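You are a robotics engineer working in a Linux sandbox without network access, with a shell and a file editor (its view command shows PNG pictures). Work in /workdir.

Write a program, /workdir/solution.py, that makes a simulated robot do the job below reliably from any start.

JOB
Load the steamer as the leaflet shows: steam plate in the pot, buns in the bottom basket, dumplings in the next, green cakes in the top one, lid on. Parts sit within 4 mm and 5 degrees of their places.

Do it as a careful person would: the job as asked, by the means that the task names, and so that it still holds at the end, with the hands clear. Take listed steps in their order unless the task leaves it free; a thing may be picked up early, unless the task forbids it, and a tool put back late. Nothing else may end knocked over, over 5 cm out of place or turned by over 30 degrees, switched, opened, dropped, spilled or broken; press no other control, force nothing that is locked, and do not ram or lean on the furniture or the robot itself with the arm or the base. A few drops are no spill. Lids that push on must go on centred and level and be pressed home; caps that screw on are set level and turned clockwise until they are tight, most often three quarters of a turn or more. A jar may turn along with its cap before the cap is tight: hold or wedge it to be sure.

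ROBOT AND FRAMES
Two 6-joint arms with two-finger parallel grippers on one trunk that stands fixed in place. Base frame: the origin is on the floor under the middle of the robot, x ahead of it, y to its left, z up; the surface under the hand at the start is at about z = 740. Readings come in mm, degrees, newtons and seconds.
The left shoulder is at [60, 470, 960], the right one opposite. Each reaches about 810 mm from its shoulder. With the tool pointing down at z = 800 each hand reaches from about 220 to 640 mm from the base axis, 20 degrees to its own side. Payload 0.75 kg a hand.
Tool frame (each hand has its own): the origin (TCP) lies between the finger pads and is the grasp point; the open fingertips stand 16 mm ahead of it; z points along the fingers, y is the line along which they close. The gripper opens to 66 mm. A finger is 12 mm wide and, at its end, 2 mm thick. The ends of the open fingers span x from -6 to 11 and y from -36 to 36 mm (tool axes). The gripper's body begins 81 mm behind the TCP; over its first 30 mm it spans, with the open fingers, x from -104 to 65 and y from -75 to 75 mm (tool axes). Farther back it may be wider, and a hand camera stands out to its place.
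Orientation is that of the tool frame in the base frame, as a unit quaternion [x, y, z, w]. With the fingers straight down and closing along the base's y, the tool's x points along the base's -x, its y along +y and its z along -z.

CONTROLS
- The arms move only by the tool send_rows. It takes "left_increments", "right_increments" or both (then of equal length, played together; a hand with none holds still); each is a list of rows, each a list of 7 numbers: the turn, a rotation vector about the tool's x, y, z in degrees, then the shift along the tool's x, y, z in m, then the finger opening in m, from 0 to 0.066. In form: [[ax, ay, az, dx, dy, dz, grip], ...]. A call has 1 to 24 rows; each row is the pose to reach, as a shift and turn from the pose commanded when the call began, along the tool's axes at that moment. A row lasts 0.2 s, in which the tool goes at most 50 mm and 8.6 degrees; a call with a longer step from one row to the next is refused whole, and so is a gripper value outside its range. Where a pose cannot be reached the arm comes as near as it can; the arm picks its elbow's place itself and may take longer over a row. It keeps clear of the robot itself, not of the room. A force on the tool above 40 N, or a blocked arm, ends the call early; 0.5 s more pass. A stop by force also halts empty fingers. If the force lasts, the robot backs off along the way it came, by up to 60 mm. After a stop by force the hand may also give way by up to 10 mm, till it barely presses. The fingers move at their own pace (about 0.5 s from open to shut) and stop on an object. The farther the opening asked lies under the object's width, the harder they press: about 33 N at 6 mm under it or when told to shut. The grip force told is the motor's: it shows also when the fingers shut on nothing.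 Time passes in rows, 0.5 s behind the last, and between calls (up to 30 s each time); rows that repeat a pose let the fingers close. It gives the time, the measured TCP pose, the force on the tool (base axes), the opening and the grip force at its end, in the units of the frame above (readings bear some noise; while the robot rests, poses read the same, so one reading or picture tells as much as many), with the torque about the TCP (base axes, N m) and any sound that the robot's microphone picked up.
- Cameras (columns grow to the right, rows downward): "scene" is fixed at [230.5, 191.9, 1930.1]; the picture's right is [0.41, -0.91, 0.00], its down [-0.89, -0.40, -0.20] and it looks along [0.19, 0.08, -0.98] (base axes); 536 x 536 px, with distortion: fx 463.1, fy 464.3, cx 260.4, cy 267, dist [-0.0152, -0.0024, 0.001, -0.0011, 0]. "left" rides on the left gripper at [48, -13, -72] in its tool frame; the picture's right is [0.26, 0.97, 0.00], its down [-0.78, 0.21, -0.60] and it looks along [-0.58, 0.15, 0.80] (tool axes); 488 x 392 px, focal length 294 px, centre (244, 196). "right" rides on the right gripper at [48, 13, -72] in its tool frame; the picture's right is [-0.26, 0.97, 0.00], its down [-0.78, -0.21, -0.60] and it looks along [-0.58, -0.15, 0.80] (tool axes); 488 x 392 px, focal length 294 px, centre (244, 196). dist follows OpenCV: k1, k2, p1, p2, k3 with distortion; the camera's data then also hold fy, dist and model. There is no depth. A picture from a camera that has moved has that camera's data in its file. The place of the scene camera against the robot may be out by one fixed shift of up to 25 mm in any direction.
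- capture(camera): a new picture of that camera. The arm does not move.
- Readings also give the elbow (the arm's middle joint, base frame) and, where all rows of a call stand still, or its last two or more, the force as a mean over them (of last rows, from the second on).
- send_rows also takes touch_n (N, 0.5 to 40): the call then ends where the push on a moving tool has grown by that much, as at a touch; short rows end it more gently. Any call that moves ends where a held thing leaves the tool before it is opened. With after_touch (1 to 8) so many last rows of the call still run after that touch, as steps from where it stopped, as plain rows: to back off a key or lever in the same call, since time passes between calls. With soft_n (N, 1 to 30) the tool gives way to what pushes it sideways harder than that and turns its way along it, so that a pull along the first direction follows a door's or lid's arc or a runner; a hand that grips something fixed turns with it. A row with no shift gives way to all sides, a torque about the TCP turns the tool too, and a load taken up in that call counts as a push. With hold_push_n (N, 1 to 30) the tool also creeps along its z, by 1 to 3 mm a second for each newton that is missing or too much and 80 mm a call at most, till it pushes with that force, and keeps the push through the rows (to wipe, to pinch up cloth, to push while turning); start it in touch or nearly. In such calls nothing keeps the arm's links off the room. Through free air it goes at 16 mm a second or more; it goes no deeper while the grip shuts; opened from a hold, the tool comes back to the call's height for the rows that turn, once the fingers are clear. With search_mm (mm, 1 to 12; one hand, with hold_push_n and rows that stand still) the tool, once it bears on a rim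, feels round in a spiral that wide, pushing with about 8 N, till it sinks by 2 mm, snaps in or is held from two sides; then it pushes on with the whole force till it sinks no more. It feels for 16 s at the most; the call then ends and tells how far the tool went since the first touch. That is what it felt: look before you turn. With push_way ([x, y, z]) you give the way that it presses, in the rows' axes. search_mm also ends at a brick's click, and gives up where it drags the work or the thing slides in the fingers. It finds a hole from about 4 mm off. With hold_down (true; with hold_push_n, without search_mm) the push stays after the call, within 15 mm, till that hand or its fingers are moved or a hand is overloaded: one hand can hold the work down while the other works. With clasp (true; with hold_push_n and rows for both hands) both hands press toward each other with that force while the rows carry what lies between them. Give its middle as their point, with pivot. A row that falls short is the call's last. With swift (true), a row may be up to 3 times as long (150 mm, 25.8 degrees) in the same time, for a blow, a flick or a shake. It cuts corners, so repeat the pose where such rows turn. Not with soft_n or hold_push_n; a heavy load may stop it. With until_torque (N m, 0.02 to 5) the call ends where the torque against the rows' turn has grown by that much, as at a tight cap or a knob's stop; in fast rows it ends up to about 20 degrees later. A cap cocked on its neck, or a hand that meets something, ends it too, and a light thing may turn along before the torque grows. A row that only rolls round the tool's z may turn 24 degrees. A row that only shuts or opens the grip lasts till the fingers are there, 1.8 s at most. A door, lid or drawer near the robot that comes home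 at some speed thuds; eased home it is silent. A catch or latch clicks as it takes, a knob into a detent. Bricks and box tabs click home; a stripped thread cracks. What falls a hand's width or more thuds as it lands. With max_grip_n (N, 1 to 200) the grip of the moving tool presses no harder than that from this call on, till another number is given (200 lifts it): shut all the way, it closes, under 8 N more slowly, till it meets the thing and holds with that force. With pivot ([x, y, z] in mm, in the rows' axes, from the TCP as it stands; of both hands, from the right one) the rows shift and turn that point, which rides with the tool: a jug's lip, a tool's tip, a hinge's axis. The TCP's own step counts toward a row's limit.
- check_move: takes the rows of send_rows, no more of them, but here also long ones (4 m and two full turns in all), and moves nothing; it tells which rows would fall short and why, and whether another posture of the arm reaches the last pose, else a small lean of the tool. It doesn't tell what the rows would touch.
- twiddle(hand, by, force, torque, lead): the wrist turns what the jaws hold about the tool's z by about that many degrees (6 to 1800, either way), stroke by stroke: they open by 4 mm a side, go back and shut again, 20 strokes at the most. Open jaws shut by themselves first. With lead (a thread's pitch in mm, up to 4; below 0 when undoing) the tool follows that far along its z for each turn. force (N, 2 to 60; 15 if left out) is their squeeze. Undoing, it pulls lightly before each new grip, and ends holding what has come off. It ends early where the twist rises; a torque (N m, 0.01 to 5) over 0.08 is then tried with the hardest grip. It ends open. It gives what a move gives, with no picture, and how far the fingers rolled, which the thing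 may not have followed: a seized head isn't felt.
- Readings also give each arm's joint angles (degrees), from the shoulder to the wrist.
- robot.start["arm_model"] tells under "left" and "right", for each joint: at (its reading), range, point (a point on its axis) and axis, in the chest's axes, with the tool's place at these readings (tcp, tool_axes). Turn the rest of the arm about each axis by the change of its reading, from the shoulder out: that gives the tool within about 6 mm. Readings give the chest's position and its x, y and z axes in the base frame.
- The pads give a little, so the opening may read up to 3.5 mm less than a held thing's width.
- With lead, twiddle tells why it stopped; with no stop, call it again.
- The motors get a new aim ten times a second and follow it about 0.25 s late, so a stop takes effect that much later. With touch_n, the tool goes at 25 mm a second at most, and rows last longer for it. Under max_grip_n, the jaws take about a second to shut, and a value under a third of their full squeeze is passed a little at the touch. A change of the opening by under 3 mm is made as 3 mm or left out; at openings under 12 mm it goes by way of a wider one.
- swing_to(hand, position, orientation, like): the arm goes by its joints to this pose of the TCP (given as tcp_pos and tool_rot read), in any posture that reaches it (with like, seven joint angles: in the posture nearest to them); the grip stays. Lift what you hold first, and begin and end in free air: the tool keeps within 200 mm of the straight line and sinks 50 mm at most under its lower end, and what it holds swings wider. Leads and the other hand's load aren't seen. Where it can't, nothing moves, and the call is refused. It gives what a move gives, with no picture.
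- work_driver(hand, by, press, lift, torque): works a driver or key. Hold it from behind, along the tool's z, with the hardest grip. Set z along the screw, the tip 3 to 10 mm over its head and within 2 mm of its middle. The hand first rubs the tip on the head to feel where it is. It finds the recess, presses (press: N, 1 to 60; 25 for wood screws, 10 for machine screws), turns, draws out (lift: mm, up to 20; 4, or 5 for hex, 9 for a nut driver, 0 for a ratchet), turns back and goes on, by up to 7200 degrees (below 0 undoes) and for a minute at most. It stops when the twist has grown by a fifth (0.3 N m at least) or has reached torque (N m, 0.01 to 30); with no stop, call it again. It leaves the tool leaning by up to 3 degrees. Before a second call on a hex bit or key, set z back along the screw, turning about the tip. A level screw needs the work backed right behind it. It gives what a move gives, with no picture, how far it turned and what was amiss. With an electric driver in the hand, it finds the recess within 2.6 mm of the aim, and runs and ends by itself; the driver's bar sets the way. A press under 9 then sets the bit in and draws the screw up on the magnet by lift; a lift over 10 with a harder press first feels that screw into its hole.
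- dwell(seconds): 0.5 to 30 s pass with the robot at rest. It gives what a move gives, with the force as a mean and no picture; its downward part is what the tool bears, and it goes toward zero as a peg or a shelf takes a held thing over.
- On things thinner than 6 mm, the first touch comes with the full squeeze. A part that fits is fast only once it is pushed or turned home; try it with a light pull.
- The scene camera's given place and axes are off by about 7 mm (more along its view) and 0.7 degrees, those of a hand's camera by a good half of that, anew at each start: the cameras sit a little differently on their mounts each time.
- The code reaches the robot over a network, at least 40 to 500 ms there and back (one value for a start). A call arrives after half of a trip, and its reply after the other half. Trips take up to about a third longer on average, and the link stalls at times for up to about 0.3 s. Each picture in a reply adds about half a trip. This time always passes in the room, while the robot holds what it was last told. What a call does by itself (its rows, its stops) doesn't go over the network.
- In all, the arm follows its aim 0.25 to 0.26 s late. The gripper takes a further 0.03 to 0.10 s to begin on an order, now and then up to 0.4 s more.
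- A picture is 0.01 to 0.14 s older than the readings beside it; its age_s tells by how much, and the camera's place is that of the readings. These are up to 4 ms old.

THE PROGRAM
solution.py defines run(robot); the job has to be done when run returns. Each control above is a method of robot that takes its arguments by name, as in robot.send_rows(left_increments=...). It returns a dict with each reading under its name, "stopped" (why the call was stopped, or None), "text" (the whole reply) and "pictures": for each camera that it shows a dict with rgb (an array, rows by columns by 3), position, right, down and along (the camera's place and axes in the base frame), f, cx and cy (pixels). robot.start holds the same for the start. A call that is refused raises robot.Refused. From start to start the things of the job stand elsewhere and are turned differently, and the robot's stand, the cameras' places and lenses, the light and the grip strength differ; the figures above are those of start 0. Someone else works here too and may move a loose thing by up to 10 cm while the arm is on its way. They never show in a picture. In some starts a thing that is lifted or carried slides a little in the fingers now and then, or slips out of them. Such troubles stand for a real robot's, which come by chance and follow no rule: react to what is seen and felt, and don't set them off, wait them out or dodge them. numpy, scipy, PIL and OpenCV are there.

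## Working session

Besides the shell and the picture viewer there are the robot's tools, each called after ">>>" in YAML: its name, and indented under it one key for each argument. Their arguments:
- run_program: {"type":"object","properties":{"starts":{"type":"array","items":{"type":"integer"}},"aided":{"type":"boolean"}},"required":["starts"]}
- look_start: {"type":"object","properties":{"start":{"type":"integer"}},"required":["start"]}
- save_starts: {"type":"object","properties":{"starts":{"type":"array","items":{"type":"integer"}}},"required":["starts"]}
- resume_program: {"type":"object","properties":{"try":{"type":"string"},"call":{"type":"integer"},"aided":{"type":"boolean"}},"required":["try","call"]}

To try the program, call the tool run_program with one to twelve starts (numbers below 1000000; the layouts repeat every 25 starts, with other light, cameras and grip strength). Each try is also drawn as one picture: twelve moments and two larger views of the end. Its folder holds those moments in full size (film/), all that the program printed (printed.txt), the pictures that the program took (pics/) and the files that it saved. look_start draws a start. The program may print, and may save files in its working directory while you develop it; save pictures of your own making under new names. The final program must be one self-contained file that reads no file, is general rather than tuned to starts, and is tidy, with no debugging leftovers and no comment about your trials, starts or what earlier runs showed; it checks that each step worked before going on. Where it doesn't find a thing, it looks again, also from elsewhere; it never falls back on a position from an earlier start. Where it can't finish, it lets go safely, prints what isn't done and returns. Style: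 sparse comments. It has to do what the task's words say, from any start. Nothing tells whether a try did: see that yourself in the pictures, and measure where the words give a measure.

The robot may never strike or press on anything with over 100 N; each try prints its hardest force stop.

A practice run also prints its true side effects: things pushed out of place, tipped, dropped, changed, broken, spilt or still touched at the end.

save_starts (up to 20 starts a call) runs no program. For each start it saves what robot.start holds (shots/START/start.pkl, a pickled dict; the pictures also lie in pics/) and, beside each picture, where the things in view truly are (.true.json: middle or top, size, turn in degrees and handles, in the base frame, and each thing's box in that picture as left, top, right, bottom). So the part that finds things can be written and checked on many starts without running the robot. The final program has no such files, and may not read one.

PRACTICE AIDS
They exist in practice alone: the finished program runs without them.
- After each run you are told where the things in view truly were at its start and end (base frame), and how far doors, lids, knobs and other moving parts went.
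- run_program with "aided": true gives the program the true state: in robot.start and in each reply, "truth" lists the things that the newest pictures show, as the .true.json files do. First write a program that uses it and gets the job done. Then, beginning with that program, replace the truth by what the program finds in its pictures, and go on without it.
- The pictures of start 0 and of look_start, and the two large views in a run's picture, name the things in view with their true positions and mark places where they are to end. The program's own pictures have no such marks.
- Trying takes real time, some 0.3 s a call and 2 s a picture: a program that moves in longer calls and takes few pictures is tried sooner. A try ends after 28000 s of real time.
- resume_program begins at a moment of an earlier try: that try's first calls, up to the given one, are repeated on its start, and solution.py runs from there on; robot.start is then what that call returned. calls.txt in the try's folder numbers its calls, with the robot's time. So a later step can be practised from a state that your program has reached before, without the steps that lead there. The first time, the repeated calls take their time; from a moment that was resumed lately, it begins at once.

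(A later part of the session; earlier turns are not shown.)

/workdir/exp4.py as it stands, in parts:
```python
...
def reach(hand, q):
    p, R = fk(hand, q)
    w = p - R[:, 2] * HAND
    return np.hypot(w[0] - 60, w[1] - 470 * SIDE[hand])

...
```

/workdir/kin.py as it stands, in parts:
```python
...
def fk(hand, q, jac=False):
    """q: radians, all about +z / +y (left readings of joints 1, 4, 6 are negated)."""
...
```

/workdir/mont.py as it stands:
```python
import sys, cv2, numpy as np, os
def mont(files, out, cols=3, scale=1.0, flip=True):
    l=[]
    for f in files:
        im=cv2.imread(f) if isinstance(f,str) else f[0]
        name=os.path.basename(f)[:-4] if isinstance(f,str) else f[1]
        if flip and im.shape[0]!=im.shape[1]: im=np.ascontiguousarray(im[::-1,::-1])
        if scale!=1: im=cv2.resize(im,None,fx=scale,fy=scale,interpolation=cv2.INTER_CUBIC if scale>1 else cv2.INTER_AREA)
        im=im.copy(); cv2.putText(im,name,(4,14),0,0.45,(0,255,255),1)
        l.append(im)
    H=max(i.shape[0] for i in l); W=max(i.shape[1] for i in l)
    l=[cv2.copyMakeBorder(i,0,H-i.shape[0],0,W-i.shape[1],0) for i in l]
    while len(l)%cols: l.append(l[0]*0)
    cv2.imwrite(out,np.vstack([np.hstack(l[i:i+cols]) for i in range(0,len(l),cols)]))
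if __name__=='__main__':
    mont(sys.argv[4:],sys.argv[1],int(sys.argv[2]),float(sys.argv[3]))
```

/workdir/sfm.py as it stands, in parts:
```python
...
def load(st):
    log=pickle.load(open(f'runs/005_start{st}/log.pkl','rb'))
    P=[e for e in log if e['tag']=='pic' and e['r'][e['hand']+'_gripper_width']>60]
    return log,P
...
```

```bash
cd /workdir; cat tmp/layouts.txt | head -150; cat shots/0/pics/000_scene.true.json | head -80
```

```text
0 cam [ 230.5  191.9 1930.1] 463.1 L [316.6, 274.3, 1088.5] R [352.6, -27.0, 980.9] [0.1, -0.1, 960.1]
    pot {(200, 177, 97)} 565,300,788/y-30
    plate {(134, 134, 22)} 681,-119,751
    basket {(165, 165, 52)} 581,515,766 479,775,766 375,495,766
    bun {(50, 48, 33)} 319,315,764 412,321,764 334,242,764 412,242,764
    dumpling {(36, 36, 33)} 501,-67,756 432,113,764 346,110,764 378,-213,756 393,8,764
    cake {(39, 38, 21)} 283,108,755/t16 303,-42,758
1 cam [ 192.6 -181.2 1847. ] 546.5 L [385.2, 162.1, 982.6] R [380.9, -172.0, 983.1] [0.1, 0.1, 960.2]
    pot {(200, 177, 97)} 515,200,788/y-30
    plate {(134, 134, 22)} 567,-215,751
    basket {(165, 165, 52)} 553,427,766 412,643,766 325,395,766
    bun {(50, 48, 33)} 233,223,761/t16 362,221,764 261,121,764 362,142,764
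    dumpling {(36, 36, 33)} 456,-273,756 362,71,764 230,49,756 287,1,764 299,-136,764
    cake {(39, 38, 21)} 362,-71,758 237,-134,755/t19
2 cam [  78.6  701.9 2263.7] 628.0 L [341.4, 241.9, 1083.7] R [345.6, -73.5, 982.3] [-0.0, -0.1, 960.2]
    pot {(200, 177, 97)} 565,300,788/y-30
    plate {(134, 134, 22)} 599,-88,751
    basket {(165, 165, 52)} 619,540,766 591,777,766 384,501,766
    bun {(50, 48, 33)} 328,328,764 406,326,764 327,249,764 405,247,764
    dumpling {(36, 36, 33)} 344,-10,764 403,176,764 477,-37,756 333,-266,756
    cake {(39, 38, 21)} 352,-74,758 420,-114,758 462,-201,750
3 cam [ 229.   902.5 1560.4] 524.6 L [339.4, 102.8, 1018.4] R [323.3, -144.8, 1039.1] [-0.0, -0.1, 960.0]
    pot {(200, 177, 97)} 615,150,788/y-30
    plate {(134, 134, 22)} 608,-253,751
    basket {(165, 165, 52)} 656,379,766 467,607,766 425,345,766
    bun {(50, 48, 33)} 366,165,764 444,166,764 367,86,764 445,87,764
    dumpling {(36, 36, 33)} 369,15,764 447,16,764 382,-42,764 447,-87,764 363,-284,764
    cake {(39, 38, 21)} 427,-392,750 464,-247,758
4 cam [ -93.    43.2 2271.4] 609.7 L [352.6, 224.7, 1080.2] R [337.3, -105.2, 1042.9] [-0.1, -0.1, 960.0]
    pot {(200, 177, 97)} 565,200,788/y-30
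    plate {(134, 134, 22)} 635,-263,751
    basket {(165, 165, 52)} 595,433,766 575,667,766 375,395,766
    bun {(50, 48, 33)} 334,221,764 412,221,764 334,142,764 412,142,764
    dumpling {(36, 36, 33)} 318,76,764 412,71,764 349,-33,764 412,0,764 344,-105,764
    cake {(39, 38, 21)} 421,-80,758 342,-183,758
5 cam [ 255.9  -40.7 1927.8] 449.8 L [358.7, 214.9, 1037.0] R [279.2, -78.0, 1070.0] [0.0, -0.1, 960.1]
    pot {(200, 177, 97)} 615,200,788/y-30
    plate {(134, 134, 22)} 712,-213,751
    basket {(165, 165, 52)} 637,411,766 563,672,766 425,395,766
    bun {(50, 48, 33)} 384,221,764 462,221,764 384,142,764 462,142,764
    dumpling {(36, 36, 33)} 384,71,764 552,-195,756 384,0,764 583,-131,756 497,-346,756
    cake {(39, 38, 21)} 549,-263,750 384,-142,758
6 cam [ 114.1   32.3 1909.3] 507.8 L [274.8, 92.8, 1055.6] R [352.2, -226.1, 1028.6] [-0.1, 0.0, 960.0]
    pot {(200, 177, 97)} 565,150,788/y-30
    plate {(134, 134, 22)} 660,-238,751
    basket {(165, 165, 52)} 570,355,766 553,541,766 375,345,766
    bun {(50, 48, 33)} 328,171,764 406,172,764 281,58,761/t17 407,93,764
    dumpling {(36, 36, 33)} 339,-177,764 409,22,764 354,-49,764 280,-244,756 341,-341,756
    cake {(39, 38, 21)} 411,-120,758 282,-35,755/t17
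7 cam [ -69.1  140.7 2293.6] 589.0 L [296.6, 194.4, 1094.2] R [288.8, -27.6, 1054.8] [0.2, -0.0, 959.8]
    pot {(200, 177, 97)} 515,250,788/y-30
    plate {(134, 134, 22)} 637,-194,751
    basket {(165, 165, 52)} 556,499,766 420,727,766 334,465,766
    bun {(50, 48, 33)} 274,268,764 362,271,764 237,186,762/t18 362,192,764
    dumpling {(36, 36, 33)} 284,121,764 362,121,764 284,50,764 396,40,764 284,-21,764
    cake {(39, 38, 21)} 370,-50,758 284,-92,758
8 cam [ 300.8  129.5 1981.1] 457.4 L [318.4, 155.5, 1041.7] R [344.2, -80.3, 1009.9] [-0.0, 0.1, 960.1]
    pot {(200, 177, 97)} 615,250,788/y-30
    plate {(134, 134, 22)} 620,-140,751
    basket {(165, 165, 52)} 636,478,766 559,706,766 425,445,766
    bun {(50, 48, 33)} 366,266,764 462,271,764 361,187,764 462,192,764
    dumpling {(36, 36, 33)} 384,121,764 462,121,764 361,11,764 449,-12,764 394,-301,756
    cake {(39, 38, 21)} 458,-75,758 340,-150,756/t23
9 cam [ 124.3   86.5 1922.5] 478.1 L [322.8, 266.6, 1087.3] R [352.8, -30.2, 981.7] [-0.1, -0.0, 959.9]
    pot {(200, 177, 97)} 515,250,788/y-30
    plate {(134, 134, 22)} 597,-173,751
    basket {(165, 165, 52)} 556,471,766 472,708,766 325,445,766
    bun {(50, 48, 33)} 284,271,764 362,271,764 286,183,764 362,192,764
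    dumpling {(36, 36, 33)} 284,121,764 362,121,764 372,-11,764 316,-277,756 350,62,764
    cake {(39, 38, 21)} 381,-303,750 237,-25,755/t19
10 cam [ 275.   264.4 1998.7] 523.8 L [270.3, 105.7, 1072.3] R [326.3, -137.7, 1030.2] [0.1, -0.1, 959.9]
    pot {(200, 177, 97)} 615,150,788/y-30
    plate {(134, 134, 22)} 664,-364,751
    basket {(165, 165, 52)} 652,376,766 557,608,766 416,382,766
    bun {(50, 48, 33)} 392,29,764 457,188,764 344,103,764 456,109,764
    dumpling {(36, 36, 33)} 444,-81,764 351,-36,764 485,-25,764 367,-359,756 374,-102,764
    cake {(39, 38, 21)} 484,-224,758 578,-221,750
11 cam [  76.8 -120.7 2204.4] 700.4 L [325.2, 263.9, 1060.0] R [349.3, -58.3, 1006.7] [0.0, -0.0, 960.0]
    pot {(200, 177, 97)} 565,250,788/y-30
    plate {(134, 134, 22)} 633,-165,751
    basket {(165, 165, 52)} 570,455,766 544,650,766 375,445,766
    bun {(50, 48, 33)} 274,278,761/t16 402,277,764 327,195,764 405,198,764
    dumpling {(36, 36, 33)} 330,124,764 408,127,764 333,53,764 454,-182,764 310,-12,764
    cake {(39, 38, 21)} 413,-15,758 278,-90,750
12 cam [ 178.5  166.2 1982.8] 468.3 L [325.4, 263.2, 1061.4] R [351.9, -35.7, 1018.4] [0.1, 0.1, 959.9]
    pot {(200, 177, 97)} 515,250,788/y-30
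    plate {(134, 134, 22)} 582,-225,751
    basket {(165, 165, 52)} 541,463,766 537,690,766 325,445,766
    bun {(50, 48, 33)} 284,271,764 362,271,764 252,194,764 362,192,764
    dumpling {(36, 36, 33)} 284,121,764 362,121,764 236,35,761/t22 327,-170,764 358,-103,764
    cake {(39, 38, 21)} 362,-291,750 408,-178,756/t21
13 cam [ 179.5  247.4 2275.4] 550.0 L [348.1, 232.5, 1065.6] R [335.3, -114.0, 983.7] [-0.0, -0.0, 959.9]
    pot {(200, 177, 97)} 627,270,788/y177
    plate {(134, 134, 22)} 668,-128,751
    basket {(165, 165, 52)} 641,496,766 480,713,766 426,486,766
    bun {(50, 48, 33)} 378,277,764 456,278,764 378,198,764 456,199,764
    dumpling {(36, 36, 33)} 379,127,764 457,128,764 330,68,761/t22 457,57,764 557,-303,756
    cake {(39, 38, 21)} 480,-8,758 372,-10,758
14 cam [ 158.4 -102.  1949.9] 461.6 L [365.6, 202.6, 1022.7] R [275.8, -89.6, 1064.2] [-0.1, -0.2, 959.9]
    pot {(200, 177, 97)} 515,200,788/y-30
    plate {(134, 134, 22)} 729,-216,751
    basket {(165, 165, 52)} 524,422,766 450,636,766 325,395,766
    bun {(50, 48, 33)} 358,15,764 362,221,764 284,142,764 362,142,764
    dumpling {(36, 36, 33)} 230,-8,760/t14 394,-127,764 467,-357,756 560,-203,756 276,52,764
    cake {(39, 38, 21)} 527,-290,750 284,-142,758
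15 cam [ 103.2  475.1 1946.3] 581.6 L [324.1, 264.7, 1091.1] R [348.9, -57.8, 981.6] [-0.2, 0.1, 959.9]
    pot {(200, 177, 97)} 565,300,788/y-30
    plate {(134, 134, 22)} 643,-177,751
    basket {(165, 165, 52)} 666,529,766 404,731,766 425,491,766
    bun {(50, 48, 33)} 308,329,764 412,321,764 334,242,764 412,242,764
    dumpling {(36, 36, 33)} 324,104,764 314,-8,764 364,-81,764 521,-39,756 443,-29,764
    cake {(39, 38, 21)} 507,-104,750 298,-208,750
16 cam [ 113.9 -659.6 1594.8] 508.0 L [332.5, 122.1, 983.2] R [261.7, -124.2, 1087.1] [-0.1, 0.1, 960.1]
    pot {(200, 177, 97)} 565,100,788/y-30
    plate {(134, 134, 22)} 659,-308,751
    basket {(165, 165, 52)} 628,335,766 617,591,766 401,332,766
    bun {(50, 48, 33)} 326,127,764 412,121,764 284,34,761/t16 412,42,764
    dumpling {(36, 36, 33)} 316,-27,764 412,-29,764 334,-100,764 412,-100,764 334,-171,764
    cake {(39, 38, 21)} 330,-426,750 494,-259,750
17 cam [  -3.1   80.  1912. ] 488.5 L [332.3, 122.4, 1025.2] R [321.4, -149.2, 1057.0] [-0.1, -0.3, 960.0]
    pot {(200, 177, 97)} 565,100,788/y-29
    plate {(134, 134, 22)} 624,-277,751
    basket {(165, 165, 52)} 589,316,766 556,558,766 375,295,766
    bun {(50, 48, 33)} 334,121,764 412,121,764 334,42,764 412,42,764
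    dumpling {(36, 36, 33)} 305,-34,764 412,-29,764 334,-100,764 442,-101,764
    cake {(39, 38, 21)} 391,-209,758 301,-351,758 326,-202,758
18 cam [ 180.1  317.  1980.5] 545.9 L [330.7, 126.7, 1030.3] R [269.7, -105.9, 1086.8] [0.0, 0.2, 960.0]
    pot {(200, 177, 97)} 565,150,788/y-30
    plate {(134, 134, 22)} 719,-253,751
    basket {(165, 165, 52)} 590,374,766 510,589,766 375,345,766
    bun {(50, 48, 33)} 334,171,764 412,171,764 290,91,762/t23 384,39,764
    dumpling {(36, 36, 33)} 271,-35,756 282,-198,760/t17 353,-254,764 417,-65,764 301,-135,764
    cake {(39, 38, 21)} 438,-125,758 286,-272,755/t18
19 cam [  55.8  121.4 2317. ] 583.4 L [406.6, 319.5, 1025.5] R [343.5, -84.3, 982.1] [0.2, 0.1, 960.0]
    pot {(200, 177, 97)} 515,200,788/y-30
    plate {(134, 134, 22)} 624,-256,751
    basket {(165, 165, 52)} 520,405,766 387,654,766 325,395,766
    bun {(50, 48, 33)} 284,221,764 362,221,764 251,141,764 362,142,764
    dumpling {(36, 36, 33)} 284,71,764 343,49,764 269,-34,764 411,-217,761/t22 379,-92,764
    cake {(39, 38, 21)} 391,-31,758 470,-282,750
20 cam [  35.4   33.4 1961.3] 460.1 L [305.0, 180.0, 1089.9] R [388.9, -153.7, 983.0] [-0.3, 0.1, 960.1]
    pot {(200, 177, 97)} 515,150,788/y-30
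    plate {(134, 134, 22)} 574,-311,751
    basket {(165, 165, 52)} 570,392,766 463,636,766 334,351,766
    bun {(50, 48, 33)} 284,171,764 362,171,764 249,100,764 362,92,764
    dumpling {(36, 36, 33)} 284,21,764 362,21,764 438,-325,756 362,-50,764 236,-40,761/t23
    cake {(39, 38, 21)} 417,-239,753/t11 436,-430,750
21 cam [  28.2  135.1 1907.3] 459.8 L [394.1, 261.3, 1053.0] R [349.3, -57.3, 1026.2] [-0.0, -0.1, 960.1]
    pot {(200, 177, 97)} 515,200,788/y-30
    plate {(134, 134, 22)} 550,-188,751
{"time_s": 0.0, "things": [{"name": "steamer pot", "centre": [565.0, 300.0, 788.0], "size": [200.0, 177.0, 97.0], "yaw": -30.0, "tilt": 0, "foot_top_z": [740.0, 837.0], "box": [234, 182, 307, 254]}, {"name": "steam plate", "centre": [681.0, -119.0, 751.0], "size": [134.0, 134.0, 22.0], "yaw": 92.0, "tilt": 0, "foot_top_z": [740.0, 762.0], "box": [408, 225, 459, 275]}, {"name": "bamboo steamer basket", "centre": [581.0, 515.0, 766.0], "size": [165.0, 165.0, 52.0], "yaw": -94.0, "tilt": 0, "foot_top_z": [740.0, 792.0], "box": [166, 155, 230, 220]}, {"name": "frozen white bun", "centre": [319.0, 315.0, 764.0], "size": [50.0, 48.0, 33.0], "yaw": -166.0, "tilt": 0, "foot_top_z": [748.0, 781.0], "box": [216, 302, 236, 318]}, {"name": "frozen white bun", "centre": [412.0, 321.0, 764.0], "size": [50.0, 48.0, 33.0], "yaw": -53.0, "tilt": 0, "foot_top_z": [748.0, 781.0]}, {"name": "frozen white bun", "centre": [334.0, 242.0, 764.0], "size": [50.0, 48.0, 33.0], "yaw": -16.0, "tilt": 0, "foot_top_z": [748.0, 781.0], "box": [245, 309, 265, 325]}, {"name": "frozen white bun", "centre": [412.0, 242.0, 764.0], "size": [50.0, 48.0, 33.0], "yaw": 21.0, "tilt": 0, "foot_top_z": [748.0, 781.0], "box": [263, 277, 277, 287]}, {"name": "bamboo steamer basket", "centre": [479.0, 775.0, 766.0], "size":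 [165.0, 165.0, 52.0], "yaw": -164.0, "tilt": 0, "foot_top_z": [740.0, 792.0], "box": [59, 151, 127, 217]}, {"name": "frozen yellow dumpling", "centre": [501.0, -67.0, 756.0], "size": [36.0, 36.0, 33.0], "yaw": -134.0, "tilt": 0, "foot_top_z": [740.0, 773.0], "box": [385, 296, 399, 311]}, {"name": "frozen yellow dumpling", "centre": [432.0, 113.0, 764.0], "size": [36.0, 36.0, 33.0], "yaw": -155.0, "tilt": 0, "foot_top_z": [748.0, 781.0], "box": [310, 291, 325, 307]}, {"name": "frozen yellow dumpling", "centre": [346.0, 110.0, 764.0], "size": [36.0, 36.0, 33.0], "yaw": 79.0, "tilt": 0, "foot_top_z": [748.0, 781.0], "box": [298, 323, 313, 339]}, {"name": "frozen yellow dumpling", "centre": [378.0, -213.0, 756.0], "size": [36.0, 36.0, 33.0], "yaw": -37.0, "tilt": 0, "foot_top_z": [740.0, 773.0]}, {"name": "frozen yellow dumpling", "centre": [393.0, 8.0, 764.0], "size": [36.0, 36.0, 33.0], "yaw": -125.0, "tilt": 0, "foot_top_z": [748.0, 781.0], "box": [343, 323, 354, 339]}, {"name": "bamboo steamer basket", "centre": [375.0, 495.0, 766.0], "size": [165.0, 165.0, 52.0], "yaw": -40.0, "tilt": 0, "foot_top_z": [740.0, 792.0], "box": [137, 227, 204, 294]}, {"name": "frozen green rice cake", "centre": [283.0, 108.0, 755.0], "size": [39.0, 38.0, 21.0], "yaw": -98.0, "tilt": 16, "foot_top_z": [739.0, 771.0], "box": [288, 347, 304, 365]}, {"name": "frozen green rice cake", "centre": [303.0, -42.0, 758.0], "size": [39.0, 38.0, 21.0], "yaw": -26.0, "tilt": 0, "foot_top_z": [748.0, 769.0], "box": [348, 365, 364, 381]}]}
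```

View /workdir/start0/pics/000_scene.png

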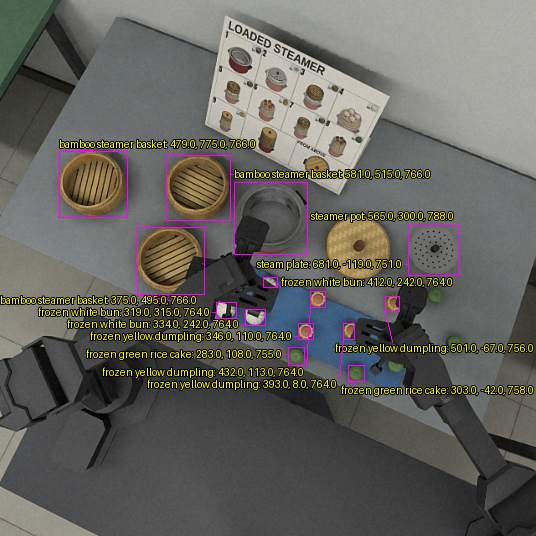

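```bash
cd /workdir; ls runs/006_start0/pics runs/008_start0/pics tmp; python3 mont.py tmp/a.png 3 1 runs/006_start0/pics/*left.png
```

```text
runs/006_start0/pics:
000_left.json
000_left.png
000_right.json
000_right.png
000_scene.json
000_scene.png
005_left.json
005_left.png
007_left.json
007_left.png
010_left.json
010_left.png
012_left.json
012_left.png
015_left.json
015_left.png
017_left.json
017_left.png
020_left.json
020_left.png
022_left.json
022_left.png
025_left.json
025_left.png
029_left.json
029_left.png
033_left.json
033_left.png
037_left.json
037_left.png
041_left.json
041_left.png
044_left.json
044_left.png
049_left.json
049_left.png
056_right.json
056_right.png
059_right.json
059_right.png
063_right.json
063_right.png
067_right.json
067_right.png

runs/008_start0/pics:
000_left.json
000_left.png
000_right.json
000_right.png
000_scene.json
000_scene.png
013_right.json
013_right.png
016_right.json
016_right.png
019_right.json
019_right.png
022_right.json
022_right.png
025_right.json
025_right.png
028_right.json
028_right.png
031_right.json
031_right.png
034_right.json
034_right.png
043_right.json
043_right.png
045_right.json
045_right.png
049_right.json
049_right.png
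052_right.json
052_right.png
054_right.json
054_right.png
057_right.json
057_right.png
059_right.json
059_right.png
063_right.json
063_right.png
065_right.json
065_right.png
068_right.json
068_right.png

tmp:
a.png
b.png
cal0left.pkl
cal0right.pkl
cal16left.pkl
cal16right.pkl
cal22left.pkl
cal22right.pkl
cal4left.pkl
cal4right.pkl
layouts.txt
leaf0.png
m0.pkl
m16.pkl
m22.pkl
m4.pkl
sc0.png
sc12.png
sc18.png
sc24.png
sc6.png
w11.png
w2.png
w3.png
w4.png
w6.png
```

View /workdir/tmp/a.png

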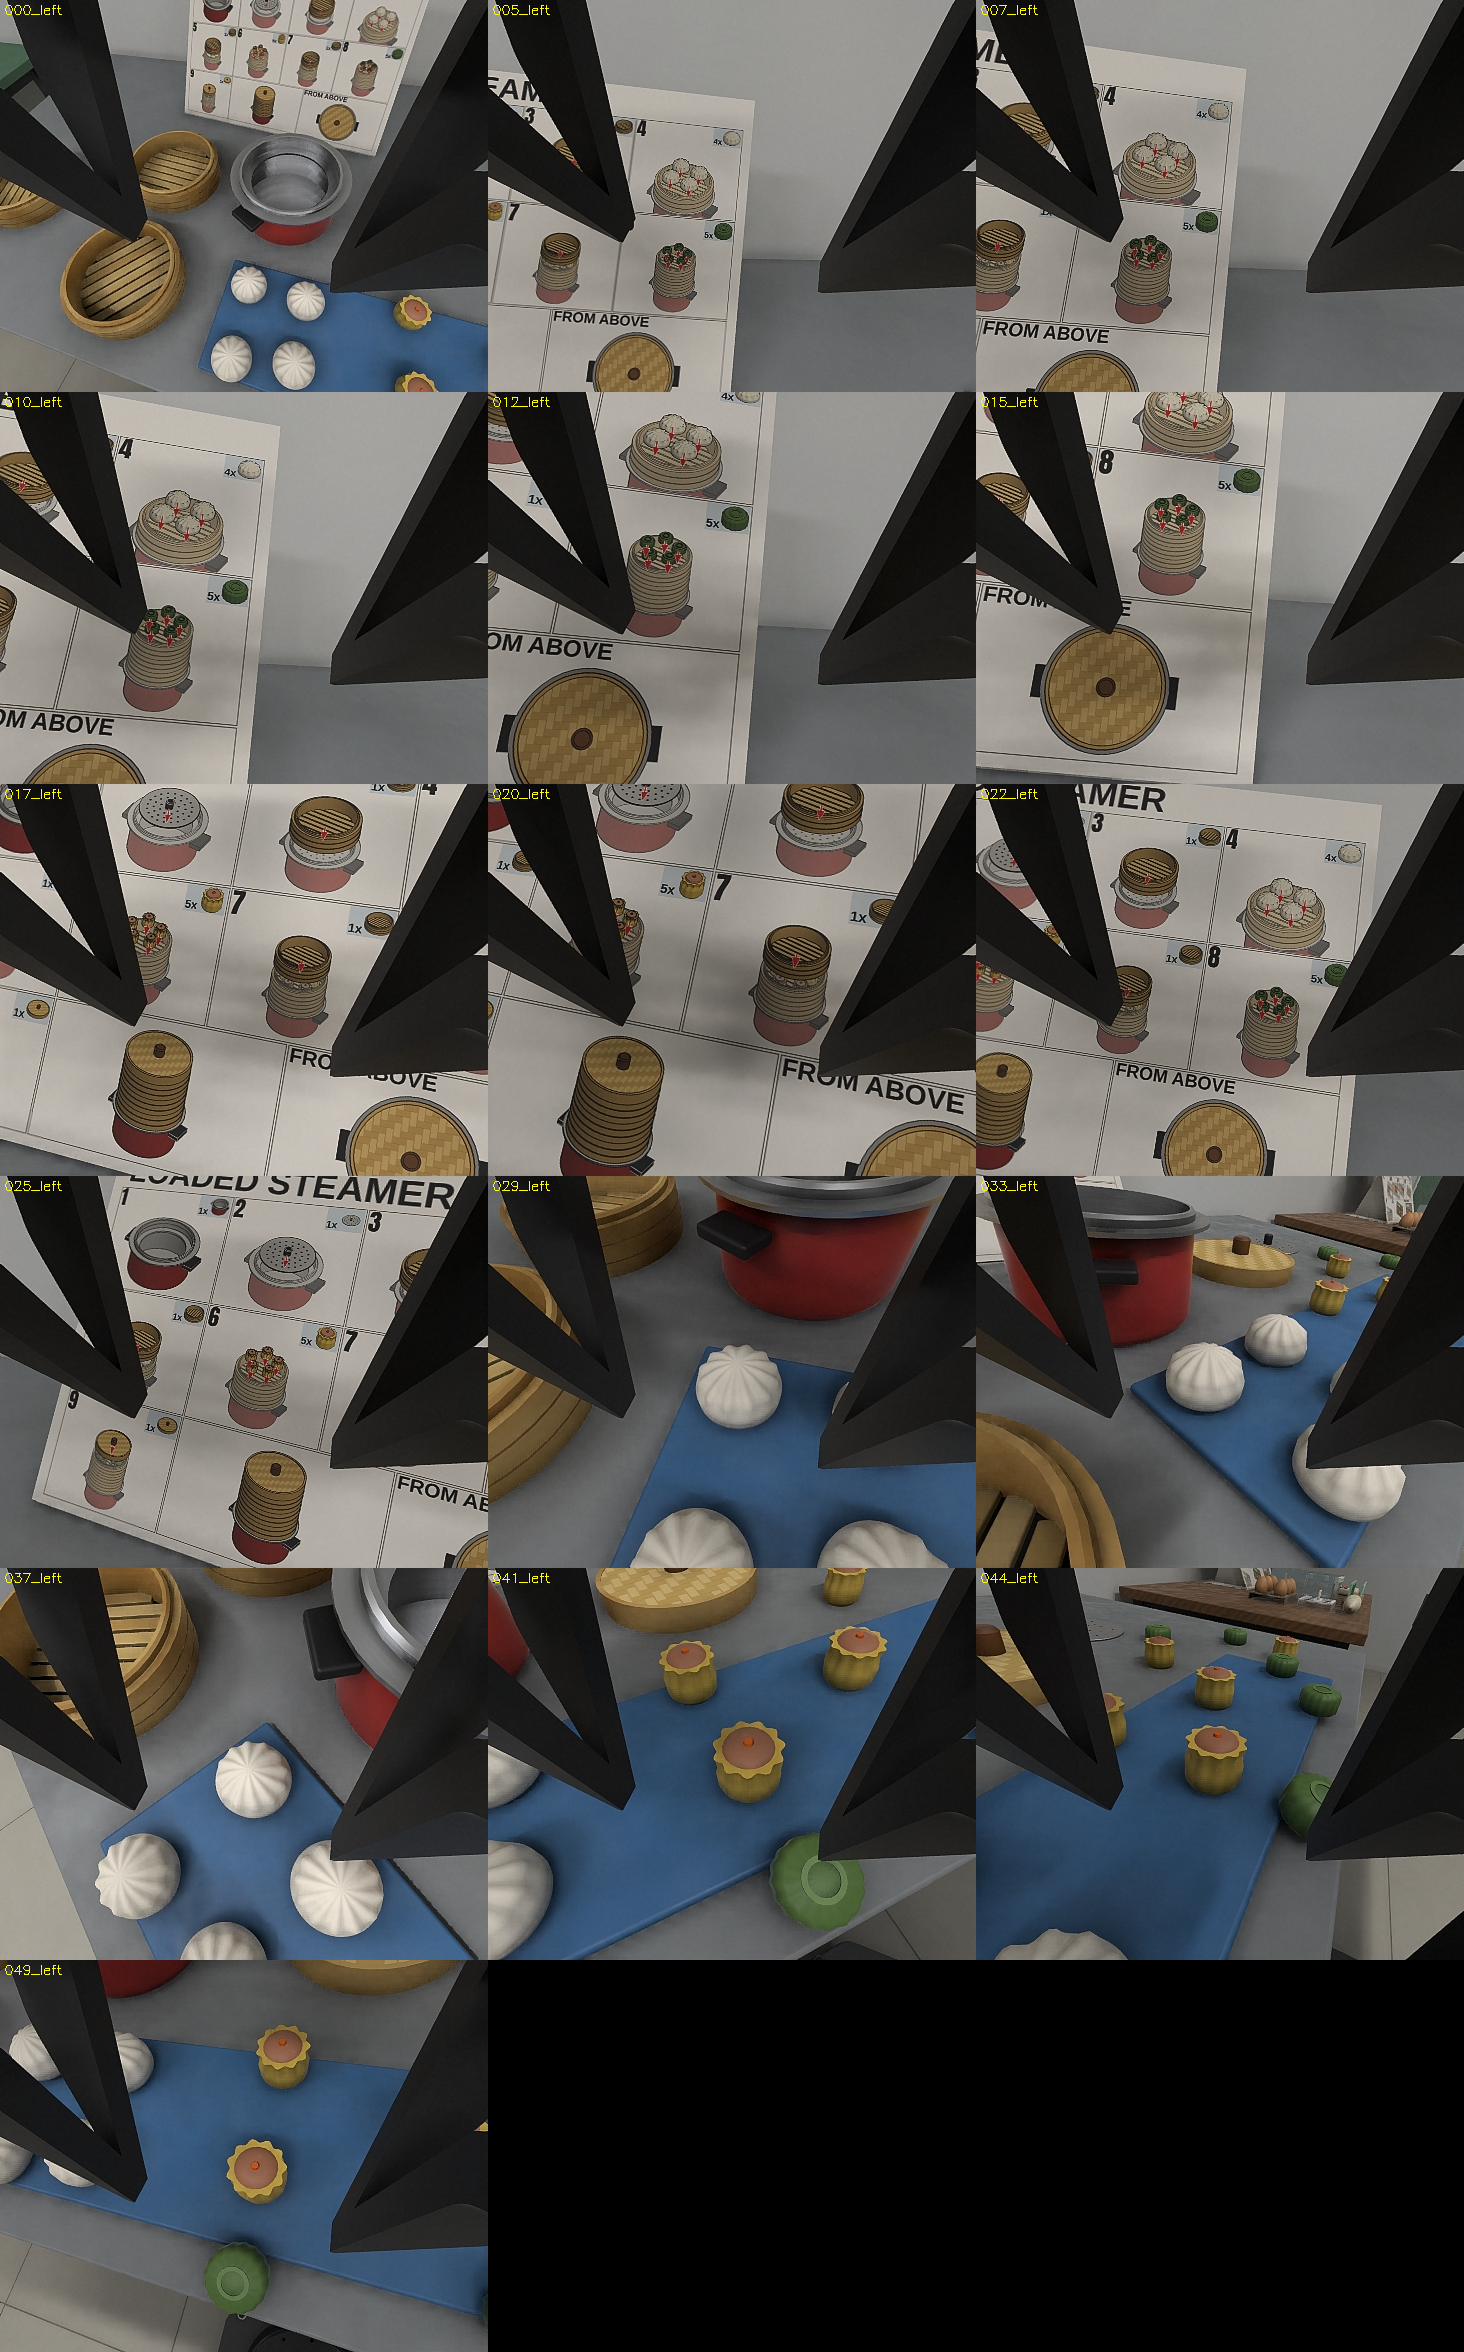

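```bash
cd /workdir; python3 mont.py tmp/a.png 3 1 runs/008_start0/pics/0{43,45,49,52,54,57,59,63,65}_right.png
```

```text
(no output)
```

View /workdir/tmp/a.png

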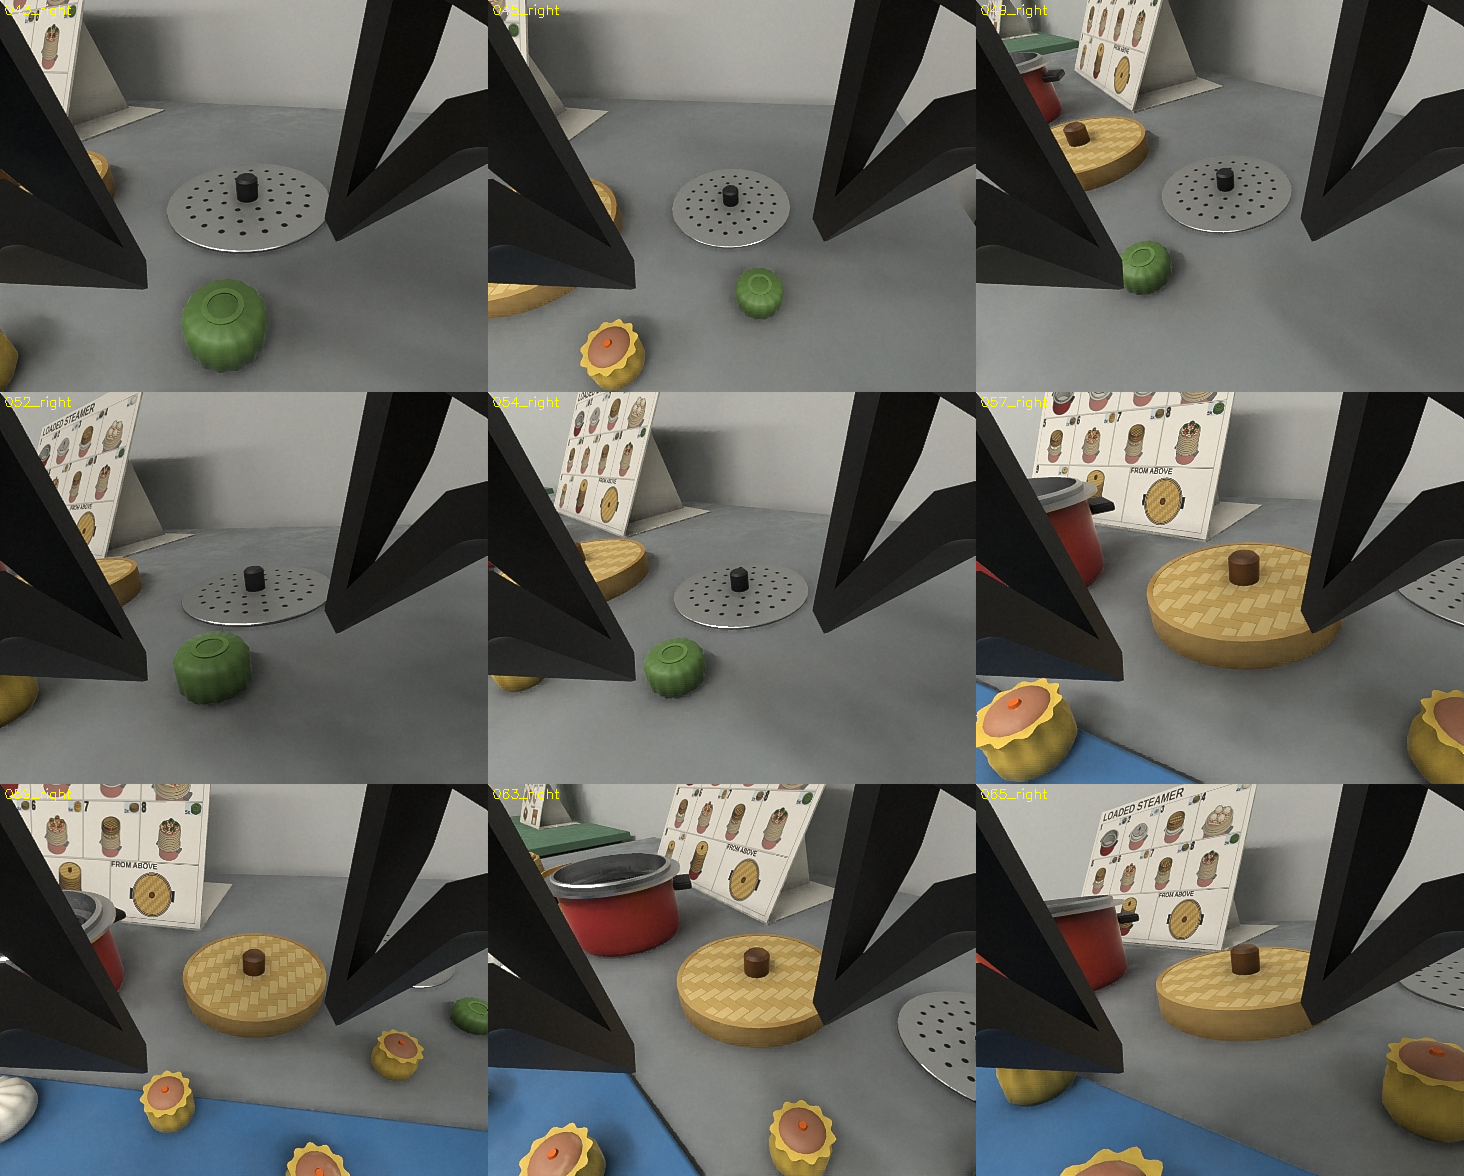

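```bash
mkdir -p /workdir/src && cd /workdir/src && cat > a_kin.py <<'EOF'
"""Loads the steamer: plate, three baskets with their food, lid.

Each arm calibrates itself from its hand camera, things are found by fitting their
outlines, the left arm does the stacking and the right arm passes it what is out of reach.
Lengths are in mm, joint angles in radians, other angles in degrees.
"""
import itertools

import cv2
import numpy as np
from scipy.ndimage import maximum_filter
from scipy.optimize import least_squares
from scipy.signal import fftconvolve
from scipy.spatial.transform import Rotation as Rot

UP = np.array([0., 0., 1.])
TABLE = 740.
BOARD = 8.
OPEN = 66.
SIDE = {'left': 1, 'right': -1}
UPPER_ARM, FOREARM, HAND = np.array([59.55, 0., 300.]), 300., 199.75
Q_MIN = np.radians([-120, -100, 17, -135, 12, -165])
Q_MAX = np.radians([120, 67, 168, 135, 120, 165])
FOCAL, CENTRE, SIZE = 293.9, np.array([243.5, 195.5]), (488, 392)
CAM_POS = {'left': np.array([48.2, -13.4, -72.]), 'right': np.array([48., 13.4, -72.2])}
CAM_ROT = {'left': Rot.from_rotvec([-31.19, -24., 72.47], degrees=True).as_matrix(),
           'right': Rot.from_rotvec([-25.68, -33.41, 100.8], degrees=True).as_matrix()}


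class Trouble(Exception):
    """A step did not work out."""


# ---------------------------------------------------------------- kinematics

def norm(v):
    return np.linalg.norm(v, axis=-1)


def unit(v):
    return v / (norm(v)[..., None] + 1e-12)


def turn(rotvec):
    return Rot.from_rotvec(rotvec, degrees=True).as_matrix()


def about(axis, angle):
    """Rotation matrices about coordinate axis 0, 1 or 2, in radians."""
    i, j = (axis + 1) % 3, (axis + 2) % 3
    m = np.zeros(np.shape(angle) + (3, 3))
    m[..., axis, axis] = 1
    m[..., i, i] = m[..., j, j] = np.cos(angle)
    m[..., j, i] = np.sin(angle)
    m[..., i, j] = -m[..., j, i]
    return m


def tool(yaw, lean=0., roll=0.):
    """Fingers down, tipped towards `yaw` by `lean` and sideways by `roll`."""
    return (about(2, np.radians(yaw)) @ about(0, np.radians(roll))
            @ about(1, np.pi - np.radians(lean)))


def circle(n):
    a = np.arange(n) * 2 * np.pi / n
    return np.c_[np.cos(a), np.sin(a), np.zeros(n)]


def shoulder(hand):
    return np.array([60., 470. * SIDE[hand], 960.])


def links(hand, q):
    """Elbow, wrist and tool orientation."""
    upper = about(2, q[..., 0]) @ about(1, q[..., 1])
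    fore = upper @ about(1, q[..., 2])
    elbow = shoulder(hand) + upper @ UPPER_ARM
    rot = fore @ about(2, q[..., 3]) @ about(1, q[..., 4]) @ about(2, q[..., 5])
    return elbow, elbow + fore[..., 2] * FOREARM, rot


def forward(hand, q):
    _, wrist, rot = links(hand, q)
    return wrist + rot[..., 2] * HAND, rot


def inverse(hand, pos, rot):
    w = pos - rot[..., 2] * HAND - shoulder(hand)
    upper, bend = norm(UPPER_ARM), np.arctan2(UPPER_ARM[0], UPPER_ARM[2])
    e = np.arccos(np.clip((norm(w) ** 2 - upper ** 2 - FOREARM ** 2) / (2 * upper * FOREARM), -1, 1))
    q1 = np.arctan2(w[..., 1], w[..., 0])
    q2 = (np.arctan2(norm(w[..., :2]), w[..., 2]) - bend
          - np.arctan2(FOREARM * np.sin(e), upper + FOREARM * np.cos(e)))
    m = np.swapaxes(about(2, q1) @ about(1, q2 + e + bend), -1, -2) @ rot
    return np.stack([q1, q2, e + bend, np.arctan2(m[..., 1, 2], m[..., 0, 2]),
                     np.arccos(np.clip(m[..., 2, 2], -1, 1)),
                     np.arctan2(m[..., 2, 1], -m[..., 2, 0])], -1)


def in_range(q):
    return ((q > Q_MIN) & (q < Q_MAX)).all(-1)
EOF
sed -i 's/Q_MIN = np.radians(\[-120, -100, 17,/Q_MIN = np.radians([-120, -100, 29,/' a_kin.py
cd /workdir && python3 - <<'EOF'
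import sys; sys.path.insert(0,'src')
import kin, numpy as np
from a_kin import *
print(np.abs(tool(30,20)-kin.tool(30,20)).max())
q=np.radians([10,5,80,20,70,-30]); p,R=forward('left',q); print(p-kin.fk('left',q)[0], np.degrees(inverse('left',p,R)))
for q3 in (17,20,25,29,32,35):
    e,w,R=links('left',np.radians([0,50,q3,0,60,0.])); print(q3,norm(w-shoulder('left')))
# survey
S=[(300,640,1010,25,-12,8),(440,690,990,-25,-18,-10),(260,500,1030,0,15,-12),(450,520,1000,55,-8,10),(400,430,1030,-45,12,14),(220,340,1020,-15,-18,0),
(400,300,990,35,0,-15),(300,230,1000,-85,0,-12),(460,230,1000,-110,-5,10),(230,130,1000,-20,-15,12),(370,90,1000,15,12,0),(290,50,980,-75,-5,15)]
for s in S:
    R=tool(*s[3:]); q=inverse('left',np.array(s[:3],float),R); print(s,np.degrees(q).round(),in_range(q))
EOF
```

```text
1.6653345369377348e-16
[0. 0. 0.] [ 10.   5.  80.  20.  70. -30.]
17 605.0847044696219
20 604.0788474714949
25 601.4829628996919
29 598.5816548445941
32 595.9269041746724
35 592.8637757047072
(300, 640, 1010, 25, -12, 8) [ 29.  -4. 106.   9.  90.   3.] True
(440, 690, 990, -25, -18, -10) [ 26.  30.  62.   8. 107.  54.] True
(260, 500, 1030, 0, 15, -12) [ 25. -38. 130. -17.  79.  26.] True
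(450, 520, 1000, 55, -8, 10) [  7.  16.  81.   1.  96. -49.] True
(400, 430, 1030, -45, 12, 14) [ -9. -14. 113.   4.  63.  36.] True
(220, 340, 1020, -15, -18, 0) [-34. -17. 118.  -6.  97. -18.] True
(400, 300, 990, 35, 0, -15) [-22.  -3. 108.  -9.  62. -54.] True
(300, 230, 1000, -85, 0, -12) [-40.   3.  99.  -8.  87.  46.] True
(460, 230, 1000, -110, -5, 10) [-34.  16.  81.   8.  75.  74.] True
(230, 130, 1000, -20, -15, 12) [-63.  18.  80.  -2. 102. -44.] True
(370, 90, 1000, 15, 12, 0) [-55.  24.  69.  11.  83. -71.] True
(290, 50, 980, -75, -5, 15) [-68.  27.  69.  15.  88.   6.] True
```

```bash
cd /workdir && python3 - <<'EOF'
import pickle, numpy as np
log=pickle.load(open('runs/005_start0/log.pkl','rb'))
e=[e for e in log if e['tag']=='pic'][3]
print({k:v for k,v in e['r'].items() if k!='pictures'}); print({k:v for k,v in e['pic'].items() if k!='rgb'}); print(e['truth'][:2])
EOF
cat runs/008_start0/calls.txt | head -20; python3 t6.py
```

```text
{'stopped': None, 'time': 31.9, 'left_tcp_pos': [439.8, 584.0, 1008.6], 'left_tool_rot': [-0.033, 0.999, -0.002, -0.01], 'left_force': [6.5, 2.3, 2.2], 'left_mean force': [7.25, 2.4, 1.16], 'left_moment': [-0.1, 0.02, -0.02], 'left_gripper_width': 66.0, 'left_grasp_force': 0.0, 'left_joint angles': [-16.7, 8.5, 0.0, 89.0, 0.0, 83.7, -13.0], 'left_elbow': [159.1, 499.9, 1247.9], 'right_tcp_pos': [279.9, -449.9, 1045.8], 'right_tool_rot': [0.001, 1.0, 0.0, -0.009], 'right_force': [1.7, -0.3, 0.5], 'right_mean force': [1.56, 0.17, 0.25], 'right_moment': [-0.03, 0.03, -0.01], 'right_gripper_width': 66.0, 'right_grasp_force': 0.0, 'right_joint angles': [5.2, -25.5, 0.0, 117.6, 0.1, 88.9, 5.3], 'right_elbow': [-14.9, -477.0, 1256.0], "left joints allow a turn about the tool's z of": [160.0, -180.0], 'chest position': [0.1, -0.1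, 960.1], 'chest axes': [[1.0, 0.0, 0.0], [0.0, 1.0, 0.0], [0.0, 0.0, 1.0]]}
{'position': array([ 394.7,  567.5, 1081.5]), 'right': array([-0.3177,  0.9482,  0.0015]), 'down': array([0.7723, 0.2579, 0.5805]), 'along': array([ 0.5501,  0.1855, -0.8142]), 'f': 293.9, 'cx': 244.0, 'cy': 196.0, 'age_s': 0.105}
[{'name': 'steamer pot', 'centre': [565.0, 300.0, 788.0], 'size': [200.0, 177.0, 97.0], 'yaw': -30.0, 'tilt': 0, 'foot_top_z': [740.0, 837.0]}, {'name': 'steam plate', 'centre': [681.0, -119.0, 751.0], 'size': [134.0, 134.0, 22.0], 'yaw': 92.0, 'tilt': 0, 'foot_top_z': [740.0, 762.0]}]
1 2.3 s swing_to
2 3.9 s swing_to
3 9.5 s send_rows
4 13.2 s send_rows
5 16.8 s send_rows
6 22.4 s send_rows
7 28.1 s send_rows
8 29.3 s send_rows
9 29.7 s capture
10 34.7 s send_rows
11 35.0 s capture
12 39.9 s send_rows
13 40.2 s capture
14 45.0 s send_rows
15 45.4 s capture
16 50.5 s send_rows
17 50.8 s capture
18 55.8 s send_rows
19 56.1 s capture
20 61.1 s send_rows
209 [800.32 285.60 875.80] [ -0.86   0.08   0.50] 1.0824971234202003
```

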